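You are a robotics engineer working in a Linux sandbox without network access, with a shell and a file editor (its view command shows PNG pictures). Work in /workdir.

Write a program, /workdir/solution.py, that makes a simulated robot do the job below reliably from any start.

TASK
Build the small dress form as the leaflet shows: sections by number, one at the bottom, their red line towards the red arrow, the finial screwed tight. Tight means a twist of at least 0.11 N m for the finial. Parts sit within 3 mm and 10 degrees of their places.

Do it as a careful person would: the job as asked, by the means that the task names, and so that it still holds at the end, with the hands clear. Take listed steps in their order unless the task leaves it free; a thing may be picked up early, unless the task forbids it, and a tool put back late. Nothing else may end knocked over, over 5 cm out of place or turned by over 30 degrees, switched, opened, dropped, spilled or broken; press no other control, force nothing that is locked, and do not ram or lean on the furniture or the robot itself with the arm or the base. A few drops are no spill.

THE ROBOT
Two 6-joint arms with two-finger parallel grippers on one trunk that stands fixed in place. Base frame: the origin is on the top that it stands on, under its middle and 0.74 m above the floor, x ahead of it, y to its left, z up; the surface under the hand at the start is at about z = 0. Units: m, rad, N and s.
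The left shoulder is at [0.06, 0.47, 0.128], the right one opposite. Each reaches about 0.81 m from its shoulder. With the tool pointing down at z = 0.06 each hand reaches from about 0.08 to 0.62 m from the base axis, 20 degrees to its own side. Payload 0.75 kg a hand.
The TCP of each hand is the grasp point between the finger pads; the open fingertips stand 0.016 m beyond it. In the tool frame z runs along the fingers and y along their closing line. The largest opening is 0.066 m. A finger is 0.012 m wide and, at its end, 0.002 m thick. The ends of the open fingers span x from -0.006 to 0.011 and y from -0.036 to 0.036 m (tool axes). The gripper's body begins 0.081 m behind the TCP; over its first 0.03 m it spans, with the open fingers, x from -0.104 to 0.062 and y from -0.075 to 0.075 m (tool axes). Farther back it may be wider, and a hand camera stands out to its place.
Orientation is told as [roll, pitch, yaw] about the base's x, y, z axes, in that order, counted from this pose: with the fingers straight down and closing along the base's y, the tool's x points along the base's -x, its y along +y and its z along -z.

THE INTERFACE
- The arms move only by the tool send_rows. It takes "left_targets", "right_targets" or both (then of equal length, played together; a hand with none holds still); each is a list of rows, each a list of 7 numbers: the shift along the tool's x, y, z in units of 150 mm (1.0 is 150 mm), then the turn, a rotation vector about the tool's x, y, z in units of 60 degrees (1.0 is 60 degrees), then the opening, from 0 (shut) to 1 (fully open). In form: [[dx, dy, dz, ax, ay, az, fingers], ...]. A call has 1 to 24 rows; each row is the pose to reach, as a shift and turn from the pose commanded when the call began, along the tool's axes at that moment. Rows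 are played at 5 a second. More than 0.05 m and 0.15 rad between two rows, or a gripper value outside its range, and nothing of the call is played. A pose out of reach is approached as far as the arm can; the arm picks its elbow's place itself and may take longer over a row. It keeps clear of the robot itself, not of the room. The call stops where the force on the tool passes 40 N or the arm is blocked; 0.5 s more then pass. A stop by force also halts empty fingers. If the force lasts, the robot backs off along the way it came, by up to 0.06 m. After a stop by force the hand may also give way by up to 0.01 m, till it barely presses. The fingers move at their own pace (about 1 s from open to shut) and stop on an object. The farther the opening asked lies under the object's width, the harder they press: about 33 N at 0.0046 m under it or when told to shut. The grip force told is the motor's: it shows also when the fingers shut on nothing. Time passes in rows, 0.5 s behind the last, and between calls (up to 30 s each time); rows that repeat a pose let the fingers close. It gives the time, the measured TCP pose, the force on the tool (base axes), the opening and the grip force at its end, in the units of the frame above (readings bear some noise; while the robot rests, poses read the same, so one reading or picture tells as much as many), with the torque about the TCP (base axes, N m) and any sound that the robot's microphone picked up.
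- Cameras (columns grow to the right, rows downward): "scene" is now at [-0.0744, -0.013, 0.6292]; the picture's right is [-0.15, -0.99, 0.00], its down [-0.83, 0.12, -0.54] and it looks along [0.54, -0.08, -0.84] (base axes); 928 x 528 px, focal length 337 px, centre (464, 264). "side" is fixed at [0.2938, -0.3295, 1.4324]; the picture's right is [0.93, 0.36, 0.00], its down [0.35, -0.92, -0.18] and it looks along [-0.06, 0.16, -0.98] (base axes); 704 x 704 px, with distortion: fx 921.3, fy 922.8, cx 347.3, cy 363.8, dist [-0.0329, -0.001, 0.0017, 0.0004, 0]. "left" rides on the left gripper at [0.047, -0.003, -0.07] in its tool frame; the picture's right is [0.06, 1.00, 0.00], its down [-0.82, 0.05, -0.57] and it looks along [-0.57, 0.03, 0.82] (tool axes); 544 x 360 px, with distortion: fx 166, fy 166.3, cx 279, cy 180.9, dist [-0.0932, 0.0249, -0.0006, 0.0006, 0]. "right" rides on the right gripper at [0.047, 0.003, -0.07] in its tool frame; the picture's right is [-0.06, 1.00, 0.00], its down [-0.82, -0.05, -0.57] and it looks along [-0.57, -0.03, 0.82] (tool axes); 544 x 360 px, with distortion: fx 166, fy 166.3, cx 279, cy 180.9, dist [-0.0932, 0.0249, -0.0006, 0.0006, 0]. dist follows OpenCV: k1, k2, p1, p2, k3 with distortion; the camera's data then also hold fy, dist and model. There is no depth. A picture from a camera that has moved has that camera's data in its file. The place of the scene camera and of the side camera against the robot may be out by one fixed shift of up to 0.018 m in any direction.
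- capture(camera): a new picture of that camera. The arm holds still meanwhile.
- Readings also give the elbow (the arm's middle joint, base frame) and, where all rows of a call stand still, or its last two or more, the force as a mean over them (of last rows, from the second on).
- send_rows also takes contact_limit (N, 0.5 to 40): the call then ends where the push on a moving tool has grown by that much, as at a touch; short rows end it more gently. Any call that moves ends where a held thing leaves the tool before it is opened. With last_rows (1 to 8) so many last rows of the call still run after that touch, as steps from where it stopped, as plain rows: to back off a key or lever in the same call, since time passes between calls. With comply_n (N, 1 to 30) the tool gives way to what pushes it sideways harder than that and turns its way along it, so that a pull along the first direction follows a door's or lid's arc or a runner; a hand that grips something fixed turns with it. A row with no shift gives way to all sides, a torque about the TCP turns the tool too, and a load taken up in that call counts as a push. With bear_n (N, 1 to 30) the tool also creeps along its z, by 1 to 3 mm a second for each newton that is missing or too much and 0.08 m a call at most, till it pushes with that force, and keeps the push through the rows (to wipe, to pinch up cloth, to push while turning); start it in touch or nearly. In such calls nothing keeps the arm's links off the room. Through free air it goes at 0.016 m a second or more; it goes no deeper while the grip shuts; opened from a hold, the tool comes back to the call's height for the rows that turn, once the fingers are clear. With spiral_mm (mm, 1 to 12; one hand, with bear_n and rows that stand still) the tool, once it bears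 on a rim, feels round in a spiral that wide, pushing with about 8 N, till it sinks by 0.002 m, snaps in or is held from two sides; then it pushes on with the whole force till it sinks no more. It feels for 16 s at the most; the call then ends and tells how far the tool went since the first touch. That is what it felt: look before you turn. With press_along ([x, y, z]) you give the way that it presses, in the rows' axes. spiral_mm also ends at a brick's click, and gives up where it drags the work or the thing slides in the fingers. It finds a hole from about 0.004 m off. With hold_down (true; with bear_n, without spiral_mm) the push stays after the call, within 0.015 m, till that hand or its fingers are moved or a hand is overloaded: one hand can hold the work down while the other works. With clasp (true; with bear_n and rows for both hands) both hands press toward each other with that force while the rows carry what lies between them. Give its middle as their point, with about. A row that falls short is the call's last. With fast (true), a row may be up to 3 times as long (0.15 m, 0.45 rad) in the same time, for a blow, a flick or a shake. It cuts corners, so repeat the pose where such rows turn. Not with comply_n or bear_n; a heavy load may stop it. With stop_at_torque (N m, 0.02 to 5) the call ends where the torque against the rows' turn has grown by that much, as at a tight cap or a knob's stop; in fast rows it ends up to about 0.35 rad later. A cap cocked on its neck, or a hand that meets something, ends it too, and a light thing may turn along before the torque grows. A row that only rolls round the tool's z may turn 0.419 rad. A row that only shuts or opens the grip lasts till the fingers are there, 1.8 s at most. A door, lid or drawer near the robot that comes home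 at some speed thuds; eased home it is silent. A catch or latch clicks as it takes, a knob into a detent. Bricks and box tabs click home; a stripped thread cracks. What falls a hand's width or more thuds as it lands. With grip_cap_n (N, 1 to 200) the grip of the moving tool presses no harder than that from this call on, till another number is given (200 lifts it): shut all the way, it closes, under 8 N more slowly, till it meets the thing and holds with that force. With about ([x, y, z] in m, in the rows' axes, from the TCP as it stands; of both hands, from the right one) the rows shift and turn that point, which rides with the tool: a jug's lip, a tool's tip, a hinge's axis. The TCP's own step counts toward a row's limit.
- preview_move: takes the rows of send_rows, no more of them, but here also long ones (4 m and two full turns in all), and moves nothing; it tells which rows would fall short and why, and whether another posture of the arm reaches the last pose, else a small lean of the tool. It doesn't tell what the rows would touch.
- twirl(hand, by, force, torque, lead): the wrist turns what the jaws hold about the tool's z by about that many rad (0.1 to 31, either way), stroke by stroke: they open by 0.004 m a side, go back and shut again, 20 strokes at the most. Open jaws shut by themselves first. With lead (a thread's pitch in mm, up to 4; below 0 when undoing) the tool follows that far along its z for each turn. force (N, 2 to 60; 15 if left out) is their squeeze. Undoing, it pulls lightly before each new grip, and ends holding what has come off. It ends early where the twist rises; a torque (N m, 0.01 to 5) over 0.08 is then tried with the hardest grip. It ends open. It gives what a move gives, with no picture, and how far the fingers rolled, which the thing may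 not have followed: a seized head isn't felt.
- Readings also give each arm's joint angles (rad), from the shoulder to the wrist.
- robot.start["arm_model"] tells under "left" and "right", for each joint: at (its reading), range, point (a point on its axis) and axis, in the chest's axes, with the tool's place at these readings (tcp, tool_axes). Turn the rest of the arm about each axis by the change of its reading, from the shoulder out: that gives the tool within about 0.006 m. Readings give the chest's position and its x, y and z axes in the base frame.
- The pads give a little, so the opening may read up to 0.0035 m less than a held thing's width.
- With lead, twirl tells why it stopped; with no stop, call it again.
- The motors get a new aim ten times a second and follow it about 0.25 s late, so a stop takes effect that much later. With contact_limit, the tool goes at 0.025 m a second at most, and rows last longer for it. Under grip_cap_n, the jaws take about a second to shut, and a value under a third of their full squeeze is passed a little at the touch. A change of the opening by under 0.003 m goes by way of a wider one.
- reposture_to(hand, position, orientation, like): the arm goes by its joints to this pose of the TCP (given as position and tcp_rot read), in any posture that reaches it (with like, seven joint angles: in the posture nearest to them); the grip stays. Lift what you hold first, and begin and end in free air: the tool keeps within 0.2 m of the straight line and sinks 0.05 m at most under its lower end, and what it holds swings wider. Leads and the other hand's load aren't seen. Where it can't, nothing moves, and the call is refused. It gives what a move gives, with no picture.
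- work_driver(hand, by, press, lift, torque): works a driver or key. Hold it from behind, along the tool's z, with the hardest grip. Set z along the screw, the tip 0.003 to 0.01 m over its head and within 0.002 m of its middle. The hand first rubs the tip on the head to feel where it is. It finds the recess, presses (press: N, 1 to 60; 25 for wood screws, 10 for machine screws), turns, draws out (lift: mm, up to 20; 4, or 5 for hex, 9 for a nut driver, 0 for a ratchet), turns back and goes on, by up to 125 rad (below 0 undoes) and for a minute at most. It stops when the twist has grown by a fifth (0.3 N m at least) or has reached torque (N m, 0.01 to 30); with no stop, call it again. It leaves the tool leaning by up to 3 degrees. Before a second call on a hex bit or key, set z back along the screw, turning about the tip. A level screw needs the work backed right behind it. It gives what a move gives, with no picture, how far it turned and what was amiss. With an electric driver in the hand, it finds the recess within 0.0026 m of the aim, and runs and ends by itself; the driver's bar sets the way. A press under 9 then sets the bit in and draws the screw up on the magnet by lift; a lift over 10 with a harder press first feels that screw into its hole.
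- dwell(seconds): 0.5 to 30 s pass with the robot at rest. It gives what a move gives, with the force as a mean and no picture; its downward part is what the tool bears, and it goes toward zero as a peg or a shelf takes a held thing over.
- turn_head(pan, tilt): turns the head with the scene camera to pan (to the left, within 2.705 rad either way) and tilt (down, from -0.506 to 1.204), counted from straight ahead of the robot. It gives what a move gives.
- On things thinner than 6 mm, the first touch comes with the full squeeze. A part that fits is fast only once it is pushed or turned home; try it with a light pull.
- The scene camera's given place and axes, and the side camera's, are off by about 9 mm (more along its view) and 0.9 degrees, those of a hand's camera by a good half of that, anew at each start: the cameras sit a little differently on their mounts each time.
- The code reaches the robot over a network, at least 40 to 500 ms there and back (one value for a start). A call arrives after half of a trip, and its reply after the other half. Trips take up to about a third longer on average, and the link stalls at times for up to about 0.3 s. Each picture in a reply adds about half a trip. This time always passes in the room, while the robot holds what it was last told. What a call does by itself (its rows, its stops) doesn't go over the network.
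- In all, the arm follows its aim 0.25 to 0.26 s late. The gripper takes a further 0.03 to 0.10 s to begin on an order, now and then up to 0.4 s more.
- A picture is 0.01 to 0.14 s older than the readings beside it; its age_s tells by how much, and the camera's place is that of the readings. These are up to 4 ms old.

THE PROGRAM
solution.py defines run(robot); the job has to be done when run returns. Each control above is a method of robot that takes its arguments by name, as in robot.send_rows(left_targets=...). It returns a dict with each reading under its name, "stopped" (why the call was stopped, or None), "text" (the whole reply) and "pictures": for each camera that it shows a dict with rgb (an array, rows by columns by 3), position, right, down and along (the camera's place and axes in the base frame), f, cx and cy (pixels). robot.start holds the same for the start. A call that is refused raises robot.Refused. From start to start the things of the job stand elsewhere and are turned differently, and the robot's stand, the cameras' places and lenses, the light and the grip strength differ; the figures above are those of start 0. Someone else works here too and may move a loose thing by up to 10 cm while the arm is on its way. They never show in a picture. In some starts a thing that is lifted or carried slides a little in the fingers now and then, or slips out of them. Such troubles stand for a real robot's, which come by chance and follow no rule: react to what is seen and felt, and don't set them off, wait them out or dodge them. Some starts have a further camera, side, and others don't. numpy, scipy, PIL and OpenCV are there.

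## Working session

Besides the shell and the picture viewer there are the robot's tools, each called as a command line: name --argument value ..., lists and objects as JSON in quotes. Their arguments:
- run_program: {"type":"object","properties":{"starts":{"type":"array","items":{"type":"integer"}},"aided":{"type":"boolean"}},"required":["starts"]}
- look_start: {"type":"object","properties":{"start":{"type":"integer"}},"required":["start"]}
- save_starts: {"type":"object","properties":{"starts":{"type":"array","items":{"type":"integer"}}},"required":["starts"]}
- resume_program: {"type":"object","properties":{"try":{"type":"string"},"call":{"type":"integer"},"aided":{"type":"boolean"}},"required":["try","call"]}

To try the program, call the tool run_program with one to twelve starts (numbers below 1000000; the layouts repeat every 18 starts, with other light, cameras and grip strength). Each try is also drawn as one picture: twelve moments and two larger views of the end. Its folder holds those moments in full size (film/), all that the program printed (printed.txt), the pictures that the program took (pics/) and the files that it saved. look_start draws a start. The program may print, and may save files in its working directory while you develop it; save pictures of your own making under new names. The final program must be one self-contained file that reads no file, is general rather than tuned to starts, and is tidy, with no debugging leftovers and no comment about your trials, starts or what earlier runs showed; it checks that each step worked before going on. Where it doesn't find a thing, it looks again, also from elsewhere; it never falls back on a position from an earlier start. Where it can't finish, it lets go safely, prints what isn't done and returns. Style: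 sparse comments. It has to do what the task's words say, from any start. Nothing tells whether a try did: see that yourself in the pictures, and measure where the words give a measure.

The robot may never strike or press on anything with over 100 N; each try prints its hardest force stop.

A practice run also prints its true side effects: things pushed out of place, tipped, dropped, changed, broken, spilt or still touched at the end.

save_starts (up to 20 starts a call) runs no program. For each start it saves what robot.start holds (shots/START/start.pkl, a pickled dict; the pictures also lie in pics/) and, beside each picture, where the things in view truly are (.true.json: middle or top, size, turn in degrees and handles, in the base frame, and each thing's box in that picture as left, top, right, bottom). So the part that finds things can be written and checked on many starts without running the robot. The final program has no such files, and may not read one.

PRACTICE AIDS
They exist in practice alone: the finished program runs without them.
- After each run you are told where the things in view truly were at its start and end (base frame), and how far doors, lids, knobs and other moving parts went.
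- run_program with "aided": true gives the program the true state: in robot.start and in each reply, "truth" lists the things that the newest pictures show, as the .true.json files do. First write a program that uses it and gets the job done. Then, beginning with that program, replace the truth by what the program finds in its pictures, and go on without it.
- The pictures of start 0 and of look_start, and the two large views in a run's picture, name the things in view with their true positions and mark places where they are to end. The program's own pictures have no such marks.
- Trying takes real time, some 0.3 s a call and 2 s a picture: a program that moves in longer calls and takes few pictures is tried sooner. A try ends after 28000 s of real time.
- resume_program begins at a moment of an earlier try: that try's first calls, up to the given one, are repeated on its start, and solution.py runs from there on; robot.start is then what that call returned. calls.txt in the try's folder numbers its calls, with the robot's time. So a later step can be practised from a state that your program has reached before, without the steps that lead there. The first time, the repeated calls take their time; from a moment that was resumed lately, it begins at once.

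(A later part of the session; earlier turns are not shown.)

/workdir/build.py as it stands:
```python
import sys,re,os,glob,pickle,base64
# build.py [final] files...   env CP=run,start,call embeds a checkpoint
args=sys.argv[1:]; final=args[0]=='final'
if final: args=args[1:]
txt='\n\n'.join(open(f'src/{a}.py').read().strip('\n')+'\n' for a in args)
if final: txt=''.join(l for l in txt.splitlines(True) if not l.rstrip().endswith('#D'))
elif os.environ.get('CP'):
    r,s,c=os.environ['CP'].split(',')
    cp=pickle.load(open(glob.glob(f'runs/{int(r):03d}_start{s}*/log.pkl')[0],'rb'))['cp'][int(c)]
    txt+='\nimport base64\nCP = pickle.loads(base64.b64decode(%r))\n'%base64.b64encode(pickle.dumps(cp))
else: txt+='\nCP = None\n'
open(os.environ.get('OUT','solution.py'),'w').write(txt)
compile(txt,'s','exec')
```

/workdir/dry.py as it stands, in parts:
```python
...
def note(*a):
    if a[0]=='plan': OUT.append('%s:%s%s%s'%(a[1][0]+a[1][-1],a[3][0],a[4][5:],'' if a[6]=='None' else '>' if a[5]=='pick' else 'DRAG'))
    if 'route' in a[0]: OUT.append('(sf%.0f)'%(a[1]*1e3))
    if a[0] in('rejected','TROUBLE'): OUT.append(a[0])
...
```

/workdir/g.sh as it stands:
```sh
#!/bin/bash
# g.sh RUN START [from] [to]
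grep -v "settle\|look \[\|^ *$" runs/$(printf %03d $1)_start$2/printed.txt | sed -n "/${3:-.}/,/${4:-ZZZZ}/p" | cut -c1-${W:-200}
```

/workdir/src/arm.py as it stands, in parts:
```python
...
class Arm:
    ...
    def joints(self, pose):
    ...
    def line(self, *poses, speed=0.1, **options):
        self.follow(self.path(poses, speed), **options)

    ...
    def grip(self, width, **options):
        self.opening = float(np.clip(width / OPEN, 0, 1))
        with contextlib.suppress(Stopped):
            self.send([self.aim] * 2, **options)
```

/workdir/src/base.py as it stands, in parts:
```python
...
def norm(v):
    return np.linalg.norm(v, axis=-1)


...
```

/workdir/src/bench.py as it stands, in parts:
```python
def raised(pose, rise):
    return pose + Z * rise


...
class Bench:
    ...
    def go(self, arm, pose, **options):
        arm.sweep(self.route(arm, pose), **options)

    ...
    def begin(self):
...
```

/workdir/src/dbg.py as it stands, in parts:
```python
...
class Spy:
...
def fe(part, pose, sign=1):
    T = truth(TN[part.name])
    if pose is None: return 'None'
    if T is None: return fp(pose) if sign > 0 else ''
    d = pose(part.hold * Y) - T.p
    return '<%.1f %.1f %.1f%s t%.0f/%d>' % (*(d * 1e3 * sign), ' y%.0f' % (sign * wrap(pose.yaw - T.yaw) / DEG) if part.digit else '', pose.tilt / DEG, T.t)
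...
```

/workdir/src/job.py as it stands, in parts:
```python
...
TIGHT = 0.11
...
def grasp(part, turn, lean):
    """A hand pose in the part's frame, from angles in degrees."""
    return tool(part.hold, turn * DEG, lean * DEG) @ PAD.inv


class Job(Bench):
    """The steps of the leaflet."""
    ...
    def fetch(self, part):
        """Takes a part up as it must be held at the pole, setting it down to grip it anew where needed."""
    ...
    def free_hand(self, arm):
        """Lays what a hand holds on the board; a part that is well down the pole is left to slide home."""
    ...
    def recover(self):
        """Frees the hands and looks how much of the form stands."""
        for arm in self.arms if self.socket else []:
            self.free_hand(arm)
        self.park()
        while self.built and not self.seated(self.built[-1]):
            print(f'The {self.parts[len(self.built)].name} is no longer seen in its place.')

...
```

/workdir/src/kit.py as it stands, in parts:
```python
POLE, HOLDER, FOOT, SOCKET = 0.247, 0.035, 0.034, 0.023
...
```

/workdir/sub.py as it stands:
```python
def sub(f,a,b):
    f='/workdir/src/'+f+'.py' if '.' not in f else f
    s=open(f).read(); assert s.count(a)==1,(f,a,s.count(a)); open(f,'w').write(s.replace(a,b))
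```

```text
                                                                                                                                                                                                                                                          
                                                                                                                                                                                                                                                          
                                                                                                                                                                                                                                                          
                                                                                                                                                                                                                                                          
                                                                                                                                                                                                                                                          
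                                                                                                                                                                                                                                                          
                                                                                                                                                                                                                                                          
                                                                                                                                                                                                                                                          
                                                                                                                                                                                                                                                          
.

start 19: the program ran to its end; ended at 1176 s after 546 calls; force stops 0; side effects: none; picture: runs/022_start19/film.png
truly, at the start (base frame, m): wooden spacer middle [0.449, -0.227, 0.015], turned 92.0 degrees; thigh section middle [0.297, -0.266, 0.02], turned 78.0 degrees; hip section middle [0.242, 0.19, 0.02], turned -36.0 degrees; belly section middle [0.301, -0.154, 0.02], turned -121.0 degrees; waist section middle [0.322, 0.302, 0.02], turned 179.0 degrees; rib section middle [0.138, -0.234, 0.019], turned -145.0 degrees; bust section middle [0.136, 0.314, 0.019], turned 145.0 degrees; shoulder section middle [0.163, -0.117, 0.02], turned 139.0 degrees; neck piece middle [0.264, 0.357, 0.018], turned -175.0 degrees; square pole middle [0.352,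 0.21, 0.133], turned -90.0 degrees; finial middle [0.373, -0.379, 0.025], turned -52.0 degrees; dress form kit board middle [0.282, 0.05, 0.022], turned -90.0 degrees; form foot middle [0.232, 0.05, 0.026], turned -90.0 degrees; dress form leaflet middle [0.565, 0.159, 0.133], turned -92.0 degrees
truly, at the end (base frame, m): wooden spacer middle [0.232, 0.05, 0.063], turned -162.0 degrees; thigh section middle [0.233, 0.05, 0.094], turned -94.0 degrees; hip section middle [0.234, 0.05, 0.116], turned -95.0 degrees; belly section middle [0.232, 0.05, 0.138], turned -95.0 degrees; waist section middle [0.23, 0.05, 0.16], turned -94.0 degrees; rib section middle [0.227, 0.05, 0.181], turned -93.0 degrees; bust section middle [0.228, 0.05, 0.203], turned -93.0 degrees; shoulder section middle [0.231, 0.05, 0.225], turned -93.0 degrees; neck piece middle [0.232, 0.05, 0.245], turned -179.0 degrees; square pole middle [0.232, 0.05, 0.143], turned -93.0 degrees; finial middle [0.232, 0.05, 0.272], turned 108.0 degrees
-0.0 y-6 t0/0> se<-0.2 -0.6 -0.0 y-6 t0/0> se<-0.6 -0.5 0.0 y-5 t0/0> se<-0.4 -0.5 -1.0 y-4 t0/0> se<0.1 -0.5 -1.0 y-4 t0/0> se<-0.5 -0.6 -1.0 y-4 t0/0> ne<-0.0 -0.6 -1.0 t0/0> fi<-0.0 -0.6 1.0 t0/0> (true [-50.0 0.0 26.0] yaw -90 tilt 0)
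                                                                                                                                                                                                                                                          
                                                                                                                                                                                                                                                          
                                                                                                                                                                                                                                                          
                                                                                                                                                                                                                                                          
                                                                                                                                                                                                                                                          
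                                                                                                                                                                                                                                                          
                                                                                                                                                                                                                                                          
                                                                                                                                                                                                                                                          
                                                                                                                                                                                                                                                          
.

start 25: the program ran to its end; ended at 1167 s after 507 calls; force stops 0; side effects: none; picture: runs/022_start25/film.png
truly, at the start (base frame, m): wooden spacer middle [0.098, -0.121, 0.02], turned 4.0 degrees; thigh section middle [0.379, -0.399, 0.02], turned 4.0 degrees; hip section middle [0.245, 0.119, 0.02], turned -174.0 degrees; belly section middle [0.373, -0.188, 0.02], turned 177.0 degrees; waist section middle [0.359, 0.214, 0.02], turned -124.0 degrees; rib section middle [0.168, -0.371, 0.02], turned 12.0 degrees; bust section middle [0.261, 0.26, 0.02], turned 118.0 degrees; shoulder section middle [0.241, -0.263, 0.02], turned -133.0 degrees; neck piece middle [0.319, 0.371, 0.018], turned -28.0 degrees; square pole middle [0.352, 0.11,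 0.133], turned -90.0 degrees; finial middle [0.218, -0.576, 0.016], turned -74.0 degrees; form foot middle [0.232, -0.05, 0.026], turned -90.0 degrees; dress form kit board middle [0.282, -0.05, 0.022], turned -90.0 degrees; dress form leaflet middle [0.542, -0.055, 0.133], turned -89.0 degrees
truly, at the end (base frame, m): wooden spacer middle [0.232, -0.049, 0.063], turned 94.0 degrees; thigh section middle [0.234, -0.05, 0.094], turned -92.0 degrees; hip section middle [0.234, -0.05, 0.116], turned -92.0 degrees; belly section middle [0.232, -0.05, 0.138], turned -92.0 degrees; waist section middle [0.23, -0.05, 0.16], turned -91.0 degrees; rib section middle [0.227, -0.05, 0.181], turned -93.0 degrees; bust section middle [0.228, -0.05, 0.203], turned -95.0 degrees; shoulder section middle [0.231, -0.05, 0.225], turned -92.0 degrees; neck piece middle [0.232, -0.05, 0.245], turned -32.0 degrees; square pole middle [0.232, -0.05, 0.143], turned 178.0 degrees; finial middle [0.232, -0.05, 0.272], turned -49.0 degrees
-0.0 y-2 t0/0> se<-0.2 -0.1 -0.0 y-2 t0/0> se<-0.6 -0.1 0.0 y-1 t0/0> se<-0.4 -0.1 -1.0 y-3 t0/0> se<0.1 -0.1 -1.0 y-5 t0/0> se<-0.5 -0.1 -1.0 y-2 t0/0> ne<-0.0 -0.1 -1.0 t0/0> fi<-0.0 -0.1 1.0 t0/0> (true [-50.0 0.0 26.0] yaw -90 tilt 0)
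                                                                                                                                                                                                                                                          
                                                                                                                                                                                                                                                          
                                                                                                                                                                                                                                                          
                                                                                                                                                                                                                                                          
                                                                                                                                                                                                                                                          
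                                                                                                                                                                                                                                                          
                                                                                                                                                                                                                                                          
                                                                                                                                                                                                                                                          
                                                                                                                                                                                                                                                          
.

start 26: the program ran to its end; ended at 1135 s after 497 calls; force stops 0; side effects: none; picture: runs/022_start26/film.png
truly, at the start (base frame, m): wooden spacer middle [0.201, -0.324, 0.029], turned 134.0 degrees; thigh section middle [0.355, -0.205, 0.02], turned 125.0 degrees; hip section middle [0.214, 0.233, 0.02], turned 115.0 degrees; belly section middle [0.349, -0.107, 0.02], turned 173.0 degrees; waist section middle [0.411, 0.461, 0.02], turned -82.0 degrees; rib section middle [0.257, -0.234, 0.02], turned -105.0 degrees; bust section middle [0.206, 0.386, 0.02], turned -168.0 degrees; shoulder section middle [0.197, -0.064, 0.02], turned -176.0 degrees; neck piece middle [0.352, 0.269, 0.018], turned -51.0 degrees; square pole middle [0.402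, 0.21, 0.133], turned -90.0 degrees; finial middle [0.349, -0.311, 0.025], turned 42.0 degrees; form foot middle [0.282, 0.05, 0.026], turned -90.0 degrees; dress form kit board middle [0.332, 0.05, 0.022], turned -90.0 degrees; dress form leaflet middle [0.62, -0.019, 0.133], turned -91.0 degrees
truly, at the end (base frame, m): wooden spacer middle [0.282, 0.05, 0.063], turned 85.0 degrees; thigh section middle [0.284, 0.05, 0.094], turned -94.0 degrees; hip section middle [0.284, 0.05, 0.116], turned -94.0 degrees; belly section middle [0.282, 0.05, 0.138], turned -94.0 degrees; waist section middle [0.28, 0.05, 0.16], turned -94.0 degrees; rib section middle [0.277, 0.05, 0.181], turned -94.0 degrees; bust section middle [0.278, 0.05, 0.203], turned -95.0 degrees; shoulder section middle [0.281, 0.05, 0.225], turned -94.0 degrees; neck piece middle [0.281, 0.05, 0.245], turned -176.0 degrees; square pole middle [0.282, 0.05, 0.143], turned -93.0 degrees; finial middle [0.282, 0.05, 0.272], turned 16.0 degrees
0.0 y-4 t0/0> se<-0.6 -0.0 -0.0 y-4 t0/0> se<-1.0 -0.0 0.0 y-4 t0/0> se<-0.8 -0.0 -1.0 y-4 t0/0> se<-0.3 -0.0 -1.0 y-5 t0/0> se<-0.9 -0.0 -1.0 y-4 t0/0> ne<-1.4 -0.0 -1.0 t0/0> fi<-0.4 -0.0 1.0 t0/0> (true [-50.0 0.0 26.0] yaw -90 tilt 0)
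                                                                                                                                                                                                                                                          
                                                                                                                                                                                                                                                          
                                                                                                                                                                                                                                                          
                                                                                                                                                                                                                                                          
                                                                                                                                                                                                                                                          
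                                                                                                                                                                                                                                                          
                                                                                                                                                                                                                                                          
                                                                                                                                                                                                                                                          
                                                                                                                                                                                                                                                          
.

start 30: the program ran to its end; ended at 1120 s after 503 calls; force stops 0; side effects: none; picture: runs/022_start30/film.png
truly, at the start (base frame, m): wooden spacer middle [0.326, -0.491, 0.02], turned -1.0 degrees; thigh section middle [0.379, -0.266, 0.02], turned -50.0 degrees; hip section middle [0.327, 0.149, 0.02], turned 117.0 degrees; belly section middle [0.365, -0.142, 0.02], turned -89.0 degrees; waist section middle [0.378, 0.35, 0.02], turned 159.0 degrees; rib section middle [0.198, -0.332, 0.02], turned 16.0 degrees; bust section middle [0.21, 0.334, 0.02], turned 112.0 degrees; shoulder section middle [0.249, -0.207, 0.02], turned 95.0 degrees; neck piece middle [0.23, 0.158, 0.018], turned -137.0 degrees; square pole middle [0.402, 0.16, 0.133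], turned -90.0 degrees; finial middle [0.491, -0.363, 0.014], turned 92.0 degrees; form foot middle [0.282, 0.0, 0.026], turned -90.0 degrees; dress form kit board middle [0.332, 0.0, 0.022], turned -90.0 degrees; dress form leaflet middle [0.604, -0.063, 0.133], turned -85.0 degrees
truly, at the end (base frame, m): wooden spacer middle [0.282, 0.001, 0.063], turned -16.0 degrees; thigh section middle [0.284, 0.0, 0.094], turned -93.0 degrees; hip section middle [0.284, 0.0, 0.116], turned -93.0 degrees; belly section middle [0.283, 0.0, 0.138], turned -93.0 degrees; waist section middle [0.28, 0.0, 0.16], turned -93.0 degrees; rib section middle [0.277, 0.0, 0.181], turned -93.0 degrees; bust section middle [0.278, 0.0, 0.203], turned -94.0 degrees; shoulder section middle [0.281, 0.0, 0.225], turned -92.0 degrees; neck piece middle [0.282, 0.0, 0.245], turned -95.0 degrees; square pole middle [0.282, 0.0, 0.143], turned -93.0 degrees; finial middle [0.282, 0.0, 0.272], turned 116.0 degrees
.0 -0.0 y-3 t0/0> se<1.0 -0.0 -0.0 y-3 t0/0> se<-0.5 -0.0 0.0 y-3 t0/0> se<-0.3 -0.0 -1.0 y-3 t0/0> se<0.2 -0.0 -1.0 y-4 t0/0> se<-0.4 -0.0 -1.0 y-2 t0/0> ne<0.1 -0.0 -1.0 t0/0> fi<0.1 -0.0 1.0 t0/0> (true [-50.0 0.0 26.0] yaw -90 tilt 0)
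                                                                                                                                                                                                                                                          
                                                                                                                                                                                                                                                          
                                                                                                                                                                                                                                                          
                                                                                                                                                                                                                                                          
                                                                                                                                                                                                                                                          
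                                                                                                                                                                                                                                                          
                                                                                                                                                                                                                                                          
                                                                                                                                                                                                                                                          
                                                                                                                                                                                                                                                          
.

start 31: the program ran to its end; ended at 1123 s after 451 calls; force stops 0; side effects: none; picture: runs/022_start31/film.png
truly, at the start (base frame, m): wooden spacer middle [0.469, -0.13, 0.029], turned 74.0 degrees; thigh section middle [0.338, -0.255, 0.02], turned 73.0 degrees; hip section middle [0.248, 0.194, 0.02], turned -147.0 degrees; belly section middle [0.362, -0.15, 0.02], turned 74.0 degrees; waist section middle [0.46, 0.349, 0.02], turned -26.0 degrees; rib section middle [0.198, -0.36, 0.02], turned 127.0 degrees; bust section middle [0.307, 0.304, 0.02], turned -150.0 degrees; shoulder section middle [0.217, -0.18, 0.02], turned 51.0 degrees; neck piece middle [0.208, 0.365, 0.018], turned 171.0 degrees; square pole middle [0.402, 0.16, 0.133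], turned -90.0 degrees; finial middle [0.466, -0.396, 0.025], turned -142.0 degrees; form foot middle [0.282, 0.0, 0.026], turned -90.0 degrees; dress form kit board middle [0.332, 0.0, 0.022], turned -90.0 degrees; dress form leaflet middle [0.615, 0.031, 0.133], turned -88.0 degrees
truly, at the end (base frame, m): wooden spacer middle [0.282, -0.001, 0.063], turned -139.0 degrees; thigh section middle [0.284, 0.0, 0.094], turned -92.0 degrees; hip section middle [0.284, 0.0, 0.116], turned -93.0 degrees; belly section middle [0.282, 0.0, 0.138], turned -93.0 degrees; waist section middle [0.28, 0.0, 0.16], turned -93.0 degrees; rib section middle [0.277, 0.0, 0.181], turned -92.0 degrees; bust section middle [0.278, 0.0, 0.203], turned -94.0 degrees; shoulder section middle [0.282, 0.0, 0.225], turned -92.0 degrees; neck piece middle [0.282, 0.0, 0.245], turned 19.0 degrees; square pole middle [0.282, 0.0, 0.143], turned -93.0 degrees; finial middle [0.282, 0.0, 0.272], turned -161.0 degrees
-0.0 y-4 t0/0> se<-0.4 -0.2 -0.0 y-4 t0/0> se<-0.8 -0.2 0.0 y-4 t0/0> se<-0.6 -0.1 -1.0 y-3 t0/0> se<-0.1 -0.1 -1.0 y-5 t0/0> se<0.3 -0.2 -1.0 y-3 t0/0> ne<-0.2 -0.2 -1.0 t0/0> fi<-0.2 -0.2 1.0 t0/0> (true [-50.0 0.0 26.0] yaw -90 tilt 0)
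                                                                                                                                                                                                                                                          
                                                                                                                                                                                                                                                          
                                                                                                                                                                                                                                                          
                                                                                                                                                                                                                                                          
                                                                                                                                                                                                                                                          
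                                                                                                                                                                                                                                                          
                                                                                                                                                                                                                                                          
                                                                                                                                                                                                                                                          
                                                                                                                                                                                                                                                          
.

start 32: the program ran to its end; ended at 1009 s after 466 calls; force stops 0; side effects: none; picture: runs/022_start32/film.png
truly, at the start (base frame, m): wooden spacer middle [0.388, -0.337, 0.029], turned -166.0 degrees; thigh section middle [0.318, -0.227, 0.02], turned -97.0 degrees; hip section middle [0.131, 0.225, 0.018], turned 25.0 degrees; belly section middle [0.323, -0.094, 0.02], turned -28.0 degrees; waist section middle [0.375, 0.393, 0.02], turned 83.0 degrees; rib section middle [0.169, -0.31, 0.02], turned -38.0 degrees; bust section middle [0.185, 0.341, 0.02], turned 4.0 degrees; shoulder section middle [0.152, -0.131, 0.02], turned 123.0 degrees; neck piece middle [0.367, 0.469, 0.018], turned -167.0 degrees; square pole middle [0.352, 0.21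, 0.133], turned -90.0 degrees; finial middle [0.301, -0.444, 0.016], turned -170.0 degrees; form foot middle [0.232, 0.05, 0.026], turned -90.0 degrees; dress form kit board middle [0.282, 0.05, 0.022], turned -90.0 degrees; dress form leaflet middle [0.558, 0.048, 0.133], turned -87.0 degrees
truly, at the end (base frame, m): wooden spacer middle [0.232, 0.05, 0.063], turned 158.0 degrees; thigh section middle [0.234, 0.05, 0.094], turned -93.0 degrees; hip section middle [0.234, 0.05, 0.116], turned -94.0 degrees; belly section middle [0.232, 0.05, 0.138], turned -93.0 degrees; waist section middle [0.23, 0.05, 0.16], turned -94.0 degrees; rib section middle [0.227, 0.05, 0.181], turned -91.0 degrees; bust section middle [0.228, 0.051, 0.203], turned -95.0 degrees; shoulder section middle [0.231, 0.05, 0.225], turned -92.0 degrees; neck piece middle [0.232, 0.049, 0.245], turned 172.0 degrees; square pole middle [0.232, 0.05, 0.143], turned -93.0 degrees; finial middle [0.232, 0.05, 0.272], turned 173.0 degrees
.2 -0.0 y-4 t0/0> se<-0.0 -0.2 -0.0 y-3 t0/0> se<-0.5 -0.1 0.0 y-4 t0/0> se<-0.3 -0.1 -1.0 y-1 t0/0> se<0.2 0.9 -1.0 y-5 t0/0> se<-0.4 -0.1 -1.0 y-2 t0/0> ne<0.1 -1.2 -1.0 t0/0> fi<0.1 -0.2 1.0 t0/0> (true [-50.0 0.0 26.0] yaw -90 tilt 0)
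                                                                                                                                                                                                                                                          
                                                                                                                                                                                                                                                          
                                                                                                                                                                                                                                                          
                                                                                                                                                                                                                                                          
                                                                                                                                                                                                                                                          
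                                                                                                                                                                                                                                                          
                                                                                                                                                                                                                                                          
                                                                                                                                                                                                                                                          
                                                                                                                                                                                                                                                          
.
```

```bash
cd /workdir; cat > sm.sh <<'E'
#!/bin/bash
for d in runs/$(printf %03d $1)_start*; do s=${d##*start}; echo "== $s $(grep -c ' stroke ' $d/printed.txt) strokes; last: $(grep ' stroke ' $d/printed.txt | tail -n +22 | awk '{printf "%s/%s/%s ", $6,$7,$11}') squeezes $(grep -c squeeze $d/printed.txt)"; grep "Trying\|heard\|FOOT\|Stopped\|no longer\|Traceback\|Error\|dragged\|rejected\|shortfall" $d/printed.txt | cut -c1-140 | uniq -c -f3 | head -${N:-8}; done
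E
chmod +x sm.sh; ./sm.sh 22
```

```text
== 10 24 strokes; last: 0/-49/0.01 1/-49/0.21 2/-48/0.24  squeezes 2
      1  287   565s v64 rejected left lean 42
== 15 24 strokes; last: 0/-49/0.01 1/-49/0.19 2/-27/-0.29  squeezes 2
== 19 24 strokes; last: 0/-50/0.00 1/-49/0.23 2/-49/0.14  squeezes 2
      2 Trying again: the section 7 has slipped in the fingers.
== 25 24 strokes; last: 0/-51/-0.06 1/-49/0.22 2/-17/-0.33  squeezes 2
      1 Trying again: the section 1 has slipped in the fingers.
      1 Trying again: the section 5 has slipped in the fingers.
== 26 24 strokes; last: 0/-50/0.03 1/-49/0.21 2/-48/0.19  squeezes 2
== 30 24 strokes; last: 0/-50/-0.03 1/-50/0.11 2/-49/0.17  squeezes 4
      1   66   151s v24 FOOT MOVED 0.70 [1.1 -0.0 0.0 | 0.0 0.0 1.2] [-49.2 0.1 43.0] yaw -89.0 tilt 0.0 (true [-50.0 0.0 26.0] yaw -90 tilt 0)
      1  503  1120s v82 FOOT MOVED 0.69 [-1.0 -0.0 0.0 | 0.0 0.0 -1.0] [-50.1 0.0 43.0] yaw -90.0 tilt 0.0 (true [-50.0 0.0 26.0] yaw -90 tilt 0)
== 31 24 strokes; last: 0/-49/-0.02 1/-49/0.19 2/-49/0.16  squeezes 2
== 32 24 strokes; last: 0/-50/0.05 1/-50/0.14 2/-49/0.18  squeezes 2
== 34 24 strokes; last: 0/-50/-0.02 1/-49/0.21 2/-18/-0.30  squeezes 2
      1 Trying again: the section 1 has slipped in the fingers.
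== 35 24 strokes; last: 0/-50/0.02 1/-50/0.21 2/-49/0.20  squeezes 2
      1   58   150s v21 rejected right lean 56
      1 Trying again: the right arm stopped short (out of reach).
      2   72   180s v24 rejected right lean 56
== 5 24 strokes; last: 0/-50/-0.05 1/-50/0.17 2/-49/0.22  squeezes 2
== 6 24 strokes; last: 0/-49/-0.05 1/-49/0.17 2/-34/-0.31  squeezes 2
      1  277   585s v57 dragged (true [-130.0 268.0 20.0] yaw 35 tilt 0) [-15.3  15.1  23.3]
      1 Trying again: the right arm stopped short (stopped in row 23 (right hand): the held thing left the tool; the commanded pose is now the measu
      1 Trying again: the section 7 has slipped in the fingers.
```

```bash
cd /workdir && W=170; export W; ./g.sh 22 19 "CHECKPOINT section 7" "CHECKPOINT neck" | grep "gripped\|in hand\|Trying\|set down"; echo; ./g.sh 22 34 "CHECKPOINT section 1" "CHECKPOINT section 2" | grep "gripped\|in hand\|Trying\|set down"; echo;  ./g.sh 22 25 | grep -B2 -A3 Trying | grep "gripped\|in hand\|Trying\|set down"; echo; ./g.sh 22 35 "CHECKPOINT spacer" "CHECKPOINT section 1" | head -16; echo; ./g.sh 22 6 | grep -B5 -A12 "Trying again: the right arm"; ./g.sh 22 30 "squeeze"
```

```text
 299   600s v64 gripped 47.8 [-0.7 1.6 -0.8] <-0.1 -0.7 -0.3 y-1 t0/0>
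 304   610s v66 in hand 0.28 [-1.7 -0.8 -4.2 | 2.4 -1.9 0.6] err <2.3 0.1 -0.8 y-1 t3/9> gap 44.2
Trying again: the section 7 has slipped in the fingers.
 307   613s v68 in hand 0.38 [-1.7 -1.6 1.1 | -4.9 -3.8 -1.3] err <0.8 -1.1 0.8 y-2 t6/10> gap 44.2
 309   621s v68 set down [1.4 2.8 2.7 | 0.8 0.7 -1.0] <0.9 -2.2 1.7 y-3 t1/3>
 330   664s v73 gripped 47.3 [0.6 -0.0 -1.1] <0.8 -0.6 0.0 y-1 t0/0>
 334   669s v75 in hand 0.38 [-0.2 -0.1 0.6 | -0.7 0.4 -0.0] err <1.2 0.5 -0.4 y-0 t1/1> gap 47.3
 341   682s v77 in hand 0.32 [-2.3 -2.0 -3.7 | -1.8 -2.8 -0.2] err <1.5 -1.4 0.8 y-2 t3/11> gap 43.7
Trying again: the section 7 has slipped in the fingers.
 344   685s v79 in hand 0.37 [-0.7 -0.0 -0.0 | -0.3 -3.1 0.2] err <0.1 -1.7 0.7 y-1 t6/11> gap 43.4
 346   693s v79 set down [-0.0 0.9 3.1 | 0.5 0.4 -0.5] <0.5 -2.1 1.1 y-2 t1/4>
 359   717s v82 gripped 48.6 [-2.4 -0.1 -1.2] <0.5 0.4 0.3 y-1 t1/0>
 363   722s v84 in hand 0.41 [0.1 -0.4 0.2 | -0.1 -0.1 -0.2] err <1.0 0.1 -0.4 y-1 t1/1> gap 48.6

  82   210s v27 gripped 54.2 [-0.5 -0.2 -0.7] <0.1 -0.1 -0.0 y0 t0/0>
  86   217s v29 in hand 0.32 [-0.0 -4.5 6.1 | 2.4 -0.0 -0.5] err <0.6 -0.6 1.2 y-1 t1/3> gap 52.8
Trying again: the section 1 has slipped in the fingers.
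  89   221s v31 in hand 0.32 [0.5 0.4 -0.8 | 2.0 -1.0 0.5] err <0.9 0.0 0.7 y1 t3/4> gap 52.8
  91   230s v31 set down [0.0 1.3 2.7 | 0.7 -0.2 0.2] <-0.2 -1.3 -0.3 y0 t1/1>
 104   259s v34 gripped 54.1 [-0.0 0.1 -1.0] <-0.4 0.5 -0.0 y1 t0/0>
 108   265s v36 in hand 0.32 [0.3 -3.6 4.0 | 2.7 -0.9 0.5] err <0.7 0.1 -0.0 y2 t2/2> gap 53.0

  98   239s v28 gripped 54.3 [0.1 -1.0 -0.7] <0.6 1.7 -0.1 y-1 t0/0>
 103   248s v30 in hand 0.38 [0.4 -4.9 5.7 | 4.6 -2.0 -0.8] err <0.8 -0.0 -0.3 y-1 t4/5> gap 52.8
Trying again: the section 1 has slipped in the fingers.
 106   251s v32 in hand 0.39 [0.8 0.1 -0.4 | -0.2 -0.8 -0.5] err <1.7 0.0 -0.6 y-1 t4/4> gap 52.8
 108   260s v32 set down [1.4 -0.9 2.7 | -0.2 -0.0 -0.5] <0.1 0.4 -1.3 y-1 t0/0>
 232   520s v56 gripped 54.0 [-0.8 0.3 -1.4] <0.2 0.8 0.1 y-1 t0/0>
 237   528s v58 in hand 0.43 [0.1 -3.1 4.0 | -25.4 -0.9 1.4] err <1.5 -0.5 0.2 y1 t26/27> gap 53.4
Trying again: the section 5 has slipped in the fingers.
 240   532s v60 in hand 0.43 [-0.4 0.1 0.6 | -0.6 -0.7 0.7] err <0.8 0.2 0.1 y2 t27/27> gap 53.4
 242   542s v60 set down [1.0 0.1 -0.1 | 0.1 -0.2 0.4] <0.4 -0.0 0.5 y1 t12/11>

  57   150s v21 CHECKPOINT spacer
  58   150s v21    >> preview_move {} right hand would fall short: row 12, 13, 14, 15 (row 12: the arm would meet the robot's body; short by 0.004 m and 0.052 rad; no cle
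  58   150s v21 rejected right lean 56
  59   150s v21 plan spacer [-111.7 -376.8 28.9] yaw 2.4 tilt 0.2 right lean 56 pick None
  62   159s v22 inspect spacer 0.66 0.61 <0.2 0.5 -0.1 t0/0> own <-0.1 0.5 -0.3 t0/0>
  63   161s v22    >> send_rows {} right hand out of reach, approached as far as the arm can: row 2 (row 2: the arm would meet the robot's body; short by 0.004 m and 0.0 
Trying again: the right arm stopped short (out of reach).
  63   161s v22 TROUBLE (true [-112.0 -377.0 29.0] yaw -90 tilt 0)
  71   180s v24 PLACED pole 0.61 [0.4 -0.2 -0.0 | 0.1 0.2 -0.0] true <-0.2 -0.2 -0.5 t0/0> pole (true [-50.0 0.0 143.0] yaw -180 tilt 0)
  71   180s v24 CHECKPOINT spacer
  72   180s v24    >> preview_move {} right hand would fall short: row 12, 13, 14, 15 (row 12: the arm would meet the robot's body; short by 0.005 m and 0.052 rad; no cle
  72   180s v24 rejected right lean 56
  73   180s v24    >> preview_move {} right hand would fall short: row 15 (row 15: the arm would meet the robot's body; short by 0.003 m and 0.0 rad; another posture of t
  73   180s v24 rejected right lean 56
  74   180s v24 plan spacer [-111.8 -376.5 28.9] yaw 2.4 tilt 0.2 right lean 0 pick [-60.0 -120.0 29.0] yaw 45.1 tilt 0.0
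  76   185s v25 inspect spacer 0.61 0.53 <0.3 0.4 -0.1 t0/0> own <0.4 0.0 -0.1 t0/0>

 306   639s v63 CHECKPOINT section 7
 307   639s v63 plan section 7 [-67.6 -198.9 20.0] yaw 82.6 tilt 0.3 right lean 0 pick [-60.0 -150.0 20.0] yaw -90.0 tilt 0.0
 309   644s v64 inspect section 7 0.59 0.57 <-0.1 0.1 0.0 y-0 t0/0> own <-0.1 0.1 0.2 y-0 t0/0>
 312   650s v64 gripped 45.7 [0.4 -0.6 0.7] <-0.7 0.2 0.0 y-0 t0/0>
 314   656s v64    >> send_rows {} stopped in row 23 (right hand): the held thing left the tool; the commanded pose is now the measured one
Trying again: the right arm stopped short (stopped in row 23 (right hand): the held thing left the tool; the commanded pose is now the measured one).
 314   656s v64 TROUBLE (true [-70.0 -178.0 20.0] yaw -32 tilt 0)
 321   671s v66 PLACED section 6 0.44 [0.4 -0.2 -1.0 | 0.0 0.0 0.2] true <-0.7 -0.2 -0.0 y-1 t0/0> pole (true [-50.0 0.0 143.0] yaw -91 tilt 0)
 321   671s v66 survey section 7 0.62 <0.5 -0.5 -0.0 y-0 t0/0>
 321   671s v66 CHECKPOINT section 7
 322   671s v66 plan section 7 [-69.2 -178.1 20.0] yaw -32.2 tilt 0.0 right lean 42 pick None
 324   677s v67 inspect section 7 0.56 0.52 <0.5 -0.2 0.2 y-1 t0/0> own <-0.1 0.3 -0.3 y-1 t0/0>
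 328   685s v67 gripped 47.2 [0.3 0.4 0.1] <0.7 1.2 0.2 y-1 t0/0>
 332   692s v69 in hand 0.29 [-3.7 -0.4 -4.4 | 0.5 -4.2 -1.5] err <0.9 0.2 -0.4 y-3 t4/10> gap 43.6
Trying again: the section 7 has slipped in the fingers.
 332   692s v69 TROUBLE (true [-54.0 -1.0 313.0] yaw -89 tilt 10)
 335   695s v71 in hand 0.38 [0.3 0.4 0.1 | -0.2 -2.6 0.6] err <1.0 0.5 -0.0 y-2 t7/10> gap 43.6
 337   703s v71 set down [-0.1 0.8 1.3 | 0.4 0.3 -0.4] <0.4 0.9 0.3 y-2 t1/2>
 476  1063s v77 squeeze [-0.7 0.2 -0.4] (true [-51.0 0.0 272.0] yaw 116 tilt 0) (true [-50.0 0.0 143.0] yaw -94 tilt 0)
 480  1072s v77 squeeze [0.3 2.0 -0.7] (true [-51.0 2.0 272.0] yaw 116 tilt 0) (true [-50.0 1.0 143.0] yaw -93 tilt 0)
 486  1083s v79 PLACED finial 0.66 [-1.8 -0.0 -2.0 | 0.0 0.0 0.0] true <-1.8 -0.1 -2.0 t0/0> pole (true [-50.0 0.0 143.0] yaw -93 tilt 0)
 493  1099s v80 squeeze [0.0 0.0 -2.4] (true [-49.0 1.0 272.0] yaw 116 tilt 0) (true [-50.0 0.0 143.0] yaw -93 tilt 0)
 497  1108s v80 squeeze [-0.3 0.5 -0.8] (true [-50.0 0.0 272.0] yaw 116 tilt 0) (true [-50.0 0.0 143.0] yaw -93 tilt 0)
 503  1120s v82 FOOT MOVED 0.69 [-1.0 -0.0 0.0 | 0.0 0.0 -1.0] [-50.1 0.0 43.0] yaw -90.0 tilt 0.0 (true [-50.0 0.0 26.0] yaw -90 tilt 0)
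 503  1120s v82 PLACED finial 0.67 [-0.3 -0.3 -1.9 | 0.0 0.0 0.0] true <0.1 -0.0 -2.0 t0/0> pole (true [-50.0 0.0 143.0] yaw -93 tilt 0)
The dress form is built and its finial is tight.
 503  1120s v82 END po<0.1 -0.0 -0.5 t0/0> sp<0.1 1.0 -0.0 t0/0> se<0.2 -0.0 -0.0 y-3 t0/0> se<0.2 -0.0 -0.0 y-3 t0/0> se<1.0 -0.0 -0.0 y-3 t0/0> se<-0.5 -0.0 0.0 y-3 t0/
.
```

```bash
cd /workdir && python3 - <<'E'
from sub import sub
sub('job',"arm.grip(0, grip_cap_n=200)","arm.grip(0, grip_cap_n=GRIP)")
sub('job',"TIGHT = 0.11\n","GRIP, TIGHT = 200, 0.11\n")
sub('job','''            hands = [(turn, grasp(part, turn, lean)) for turn in turns]
            for turn, hand in sorted(hands, key=lambda h: norm(arm.joints(pose @ h[1])[[3, 5]])):
''','''            hands = [(turn, grasp(part, turn, lean)) for turn in turns]
            if part is not self.pole:
                hands.sort(key=lambda h: norm(arm.joints(pose @ h[1])[[3, 5]]))
            for turn, hand in hands:
''')
sub('job','range(0, 360, 90) if part is self.pole','(-90, 0, 90, 180) if part is self.pole')
E
cat > src/x4.py <<'E'
def run(robot):
    global GRIP
    robot = Spy(robot); job = Job(robot); job.begin()
    for rep in range(2):
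        for k, cfgs in ((7, ((13, 200), (10.5, 200), (10.5, 16))), (1, ((13, 200), (17.5, 200), (17.5, 16))), (5, ((13, 200), (18.5, 200), (18.5, 16)))):
            part = job.parts[k + 1]
            for h, GRIP in cfgs:
                part.hold[2] = h / 1000 - part.height / 2
                try:
                    arm = job.fetch(part); out = []
                    def rec(): out.append('%.1f%s' % (arm.gap * 1e3, fe(part, arm.held, -1)))
                    rec()
                    top = raised(job.socket, 0.27) @ arm.in_hand.inv
                    job.go(arm, top); rec()
                    arm.line(raised(top, -0.04), top, raised(top, -0.1), speed=0.03); rec()
                    note('RESULT', k, h, GRIP, '%.1f' % (arm.first_gap * 1e3), *out)
                    arm.in_hand = arm.in_hand
                    job.free_hand(arm)
                except Trouble as t:
                    note('RESULT', k, h, GRIP, t); job.recover()
E
python3 build.py base dbg arm kit see plan bench job x4 x0
```

```text
(no output)
```

run_program --starts '[19,6,34,25]' --aided true

```text
start 19: the program ran to its end; ended at 711 s after 361 calls; force stops 0; side effects: none; picture: runs/023_start19/film.png
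truly, at the start (base frame, m): wooden spacer middle [0.449, -0.227, 0.015], turned 92.0 degrees; thigh section middle [0.297, -0.266, 0.02], turned 78.0 degrees; hip section middle [0.242, 0.19, 0.02], turned -36.0 degrees; belly section middle [0.301, -0.154, 0.02], turned -121.0 degrees; waist section middle [0.322, 0.302, 0.02], turned 179.0 degrees; rib section middle [0.138, -0.234, 0.019], turned -145.0 degrees; bust section middle [0.136, 0.314, 0.019], turned 145.0 degrees; shoulder section middle [0.163, -0.117, 0.02], turned 139.0 degrees; neck piece middle [0.264, 0.357, 0.018], turned -175.0 degrees; square pole middle [0.352, 0.21, 0.133], turned -90.0 degrees; finial middle [0.373, -0.379, 0.025], turned -52.0 degrees; dress form kit board middle [0.282, 0.05, 0.022], turned -90.0 degrees; form foot middle [0.232, 0.05, 0.026], turned -90.0 degrees; dress form leaflet middle [0.565, 0.159, 0.133], turned -92.0 degrees
truly, at the end (base frame, m): wooden spacer middle [0.449, -0.227, 0.015], turned 92.0 degrees; thigh section middle [0.342, -0.039, 0.02], turned -90.0 degrees; hip section middle [0.242, 0.19, 0.02], turned -36.0 degrees; belly section middle [0.302, -0.154, 0.02], turned -121.0 degrees; waist section middle [0.322, 0.302, 0.02], turned 179.0 degrees; rib section middle [0.186, -0.221, 0.02], turned -90.0 degrees; bust section middle [0.136, 0.315, 0.019], turned 145.0 degrees; shoulder section middle [0.222, -0.102, 0.02], turned -89.0 degrees; neck piece middle [0.264, 0.357, 0.018], turned -175.0 degrees; square pole middle [0.352, 0.21, 0.133], turned -90.0 degrees; finial middle [0.373, -0.379, 0.025], turned -52.0 degrees; form foot middle [0.232, 0.05, 0.026], turned -90.0 degrees; dress form kit board middle [0.282, 0.05,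 0.022], turned -90.0 degrees
.7 -0.7 -0.1 | 0.1 0.1 -0.0] rest [0.3 -0.3 0.1 | 0.0 0.0 -0.0]
 357   702s v72 in hand 0.46 [0.0 0.2 0.2 | 0.6 -0.1 -0.2] err <1.1 0.1 -0.6 y-0 t0/0> gap 55.6
 359   709s v72 set down [-0.0 0.1 0.3 | 0.7 -0.3 -0.3] <1.4 1.2 0.2 y-0 t1/0>
                                                                                                                                                                                                                                                          
                                                                                                                                                                                                                                                          
                                                                                                                                                                                                                                                          
                                                                                                                                                                                                                                                          
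                                                                                                                                                                                                                                                          
                                                                                                                                                                                                                                                          
                                                                                                                                                                                                                                                          
                                                                                                                                                                                                                                                          
                                                                                                                                                                                                                                                          
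.

start 6: the program ran to its end; ended at 750 s after 362 calls; force stops 0; side effects: none; picture: runs/023_start6/film.png
truly, at the start (base frame, m): wooden spacer middle [0.448, -0.203, 0.015], turned 87.0 degrees; thigh section middle [0.322, -0.172, 0.02], turned 65.0 degrees; hip section middle [0.237, 0.193, 0.02], turned 101.0 degrees; belly section middle [0.38, -0.045, 0.02], turned -156.0 degrees; waist section middle [0.338, 0.426, 0.02], turned -5.0 degrees; rib section middle [0.237, -0.312, 0.02], turned 51.0 degrees; bust section middle [0.131, 0.33, 0.018], turned 41.0 degrees; shoulder section middle [0.214, -0.149, 0.02], turned 83.0 degrees; neck piece middle [0.416, 0.382, 0.018], turned 102.0 degrees; square pole middle [0.352, 0.21, 0.133], turned -90.0 degrees; finial middle [0.336, -0.411, 0.013], turned 176.0 degrees; dress form kit board middle [0.282, 0.05, 0.022], turned -90.0 degrees; form foot middle [0.232, 0.05, 0.026], turned -90.0 degrees; dress form leaflet middle [0.54, 0.12, 0.133], turned -91.0 degrees
truly, at the end (base frame, m): wooden spacer middle [0.448, -0.203, 0.015], turned 87.0 degrees; thigh section middle [0.284, -0.099, 0.02], turned -90.0 degrees; hip section middle [0.237, 0.193, 0.02], turned 101.0 degrees; belly section middle [0.38, -0.045, 0.02], turned -156.0 degrees; waist section middle [0.338, 0.426, 0.02], turned -5.0 degrees; rib section middle [0.188, -0.192, 0.02], turned -89.0 degrees; bust section middle [0.131, 0.33, 0.018], turned 41.0 degrees; shoulder section middle [0.339, -0.281, 0.02], turned -89.0 degrees; neck piece middle [0.416, 0.382, 0.018], turned 102.0 degrees; square pole middle [0.352, 0.21, 0.133], turned -90.0 degrees; finial middle [0.336, -0.411, 0.013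], turned 176.0 degrees; form foot middle [0.232, 0.05, 0.026], turned -90.0 degrees; dress form kit board middle [0.282, 0.05, 0.022], turned -90.0 degrees
 [0.1 0.4 0.2 | -0.1 0.0 0.1] rest [-0.0 0.1 -0.0 | -0.0 0.0 0.1]
 358   739s v71 in hand 0.48 [0.2 -0.0 0.1 | 0.4 0.2 0.7] err <1.2 0.4 -0.2 y1 t0/0> gap 55.6
 360   747s v71 set down [1.3 0.5 -2.5 | 0.3 -0.2 0.2] <0.7 2.5 -2.6 y-0 t0/1>
                                                                                                                                                                                                                                                          
                                                                                                                                                                                                                                                          
                                                                                                                                                                                                                                                          
                                                                                                                                                                                                                                                          
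                                                                                                                                                                                                                                                          
                                                                                                                                                                                                                                                          
                                                                                                                                                                                                                                                          
                                                                                                                                                                                                                                                          
                                                                                                                                                                                                                                                          
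.

start 34: the program ran to its end; ended at 783 s after 344 calls; force stops 0; side effects: none; picture: runs/023_start34/film.png
truly, at the start (base frame, m): wooden spacer middle [0.269, -0.39, 0.029], turned 38.0 degrees; thigh section middle [0.421, -0.294, 0.02], turned -103.0 degrees; hip section middle [0.239, 0.194, 0.02], turned 60.0 degrees; belly section middle [0.359, -0.122, 0.02], turned -98.0 degrees; waist section middle [0.406, 0.277, 0.02], turned -91.0 degrees; rib section middle [0.179, -0.354, 0.02], turned 24.0 degrees; bust section middle [0.185, 0.309, 0.02], turned 172.0 degrees; shoulder section middle [0.239, -0.16, 0.02], turned -53.0 degrees; neck piece middle [0.431, 0.346, 0.014], turned 154.0 degrees; square pole middle [0.352, 0.16, 0.133], turned -90.0 degrees; finial middle [0.315, -0.527, 0.016], turned 13.0 degrees; dress form kit board middle [0.282, 0.0, 0.022], turned -90.0 degrees; form foot middle [0.232, 0.0, 0.026], turned -90.0 degrees; dress form leaflet middle [0.55, -0.001, 0.133], turned -91.0 degrees
truly, at the end (base frame, m): wooden spacer middle [0.269, -0.39, 0.029], turned 38.0 degrees; thigh section middle [0.283, -0.209, 0.02], turned -90.0 degrees; hip section middle [0.239, 0.194, 0.02], turned 60.0 degrees; belly section middle [0.359, -0.122, 0.02], turned -98.0 degrees; waist section middle [0.407, 0.277, 0.02], turned -91.0 degrees; rib section middle [0.187, -0.268, 0.02], turned -89.0 degrees; bust section middle [0.186, 0.31, 0.02], turned 172.0 degrees; shoulder section middle [0.192, -0.149, 0.02], turned -88.0 degrees; neck piece middle [0.432, 0.346, 0.014], turned 154.0 degrees; square pole middle [0.352, 0.16, 0.133], turned -90.0 degrees; finial middle [0.315, -0.527, 0.016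], turned 13.0 degrees; form foot middle [0.232, 0.0, 0.026], turned -90.0 degrees; dress form kit board middle [0.282, 0.0, 0.022], turned -90.0 degrees; dress form leaflet middle [0.55, -0.001, 0.133], turned -91.0 degrees
7 -1.0 -0.3 | 0.2 0.1 0.1] rest [0.2 -0.3 0.0 | 0.1 0.0 0.0]
 340   771s v70 in hand 0.46 [-0.1 -0.5 -0.2 | 0.1 0.1 0.0] err <0.6 -0.6 -1.1 y-2 t0/0> gap 55.7
 342   780s v70 set down [-0.3 1.5 -0.2 | 0.7 0.0 -0.3] <1.1 0.5 -0.2 y-1 t1/0>
                                                                                                                                                                                                                                                          
                                                                                                                                                                                                                                                          
                                                                                                                                                                                                                                                          
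                                                                                                                                                                                                                                                          
                                                                                                                                                                                                                                                          
                                                                                                                                                                                                                                                          
                                                                                                                                                                                                                                                          
                                                                                                                                                                                                                                                          
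                                                                                                                                                                                                                                                          
.

start 25: the program ran to its end; ended at 1434 s after 740 calls; force stops 0; side effects: none; picture: runs/023_start25/film.png
truly, at the start (base frame, m): wooden spacer middle [0.098, -0.121, 0.02], turned 4.0 degrees; thigh section middle [0.379, -0.399, 0.02], turned 4.0 degrees; hip section middle [0.245, 0.119, 0.02], turned -174.0 degrees; belly section middle [0.373, -0.188, 0.02], turned 177.0 degrees; waist section middle [0.359, 0.214, 0.02], turned -124.0 degrees; rib section middle [0.168, -0.371, 0.02], turned 12.0 degrees; bust section middle [0.261, 0.26, 0.02], turned 118.0 degrees; shoulder section middle [0.241, -0.263, 0.02], turned -133.0 degrees; neck piece middle [0.319, 0.371, 0.018], turned -28.0 degrees; square pole middle [0.352, 0.11, 0.133], turned -90.0 degrees; finial middle [0.218, -0.576, 0.016], turned -74.0 degrees; form foot middle [0.232, -0.05, 0.026], turned -90.0 degrees; dress form kit board middle [0.282, -0.05, 0.022], turned -90.0 degrees; dress form leaflet middle [0.542, -0.055, 0.133], turned -89.0 degrees
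truly, at the end (base frame, m): wooden spacer middle [0.098, -0.121, 0.02], turned 4.0 degrees; thigh section middle [0.254, -0.202, 0.02], turned -70.0 degrees; hip section middle [0.245, 0.119, 0.02], turned -174.0 degrees; belly section middle [0.373, -0.188, 0.02], turned 177.0 degrees; waist section middle [0.359, 0.214, 0.02], turned -124.0 degrees; rib section middle [0.22, -0.318, 0.032], turned -74.0 degrees; bust section middle [0.261, 0.26, 0.02], turned 118.0 degrees; shoulder section middle [0.203, -0.276, 0.02], turned -86.0 degrees; neck piece middle [0.319, 0.371, 0.018], turned -28.0 degrees; square pole middle [0.352, 0.11, 0.133], turned -90.0 degrees; finial middle [0.218, -0.576, 0.016], turned -74.0 degrees
t [0.3 -0.0 -0.1 | -0.1 0.1 -0.0]
 738  1430s v284 right look [-0.2 0.7 0.1 | -0.1 -0.1 -0.0] rest [-0.1 0.5 0.1 | -0.1 -0.1 -0.0]
 739  1430s v286 strays 64 ['section 5']
 740  1434s v286 RESULT 5 18.5 16 the section 5 is not to be found
                                                                                                                                                                                                                                                          
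                                                                                                                                                                                                                                                          
                                                                                                                                                                                                                                                          
                                                                                                                                                                                                                                                          
                                                                                                                                                                                                                                                          
                                                                                                                                                                                                                                                          
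                                                                                                                                                                                                                                                          
                                                                                                                                                                                                                                                          
                                                                                                                                                                                                                                                          
.
```

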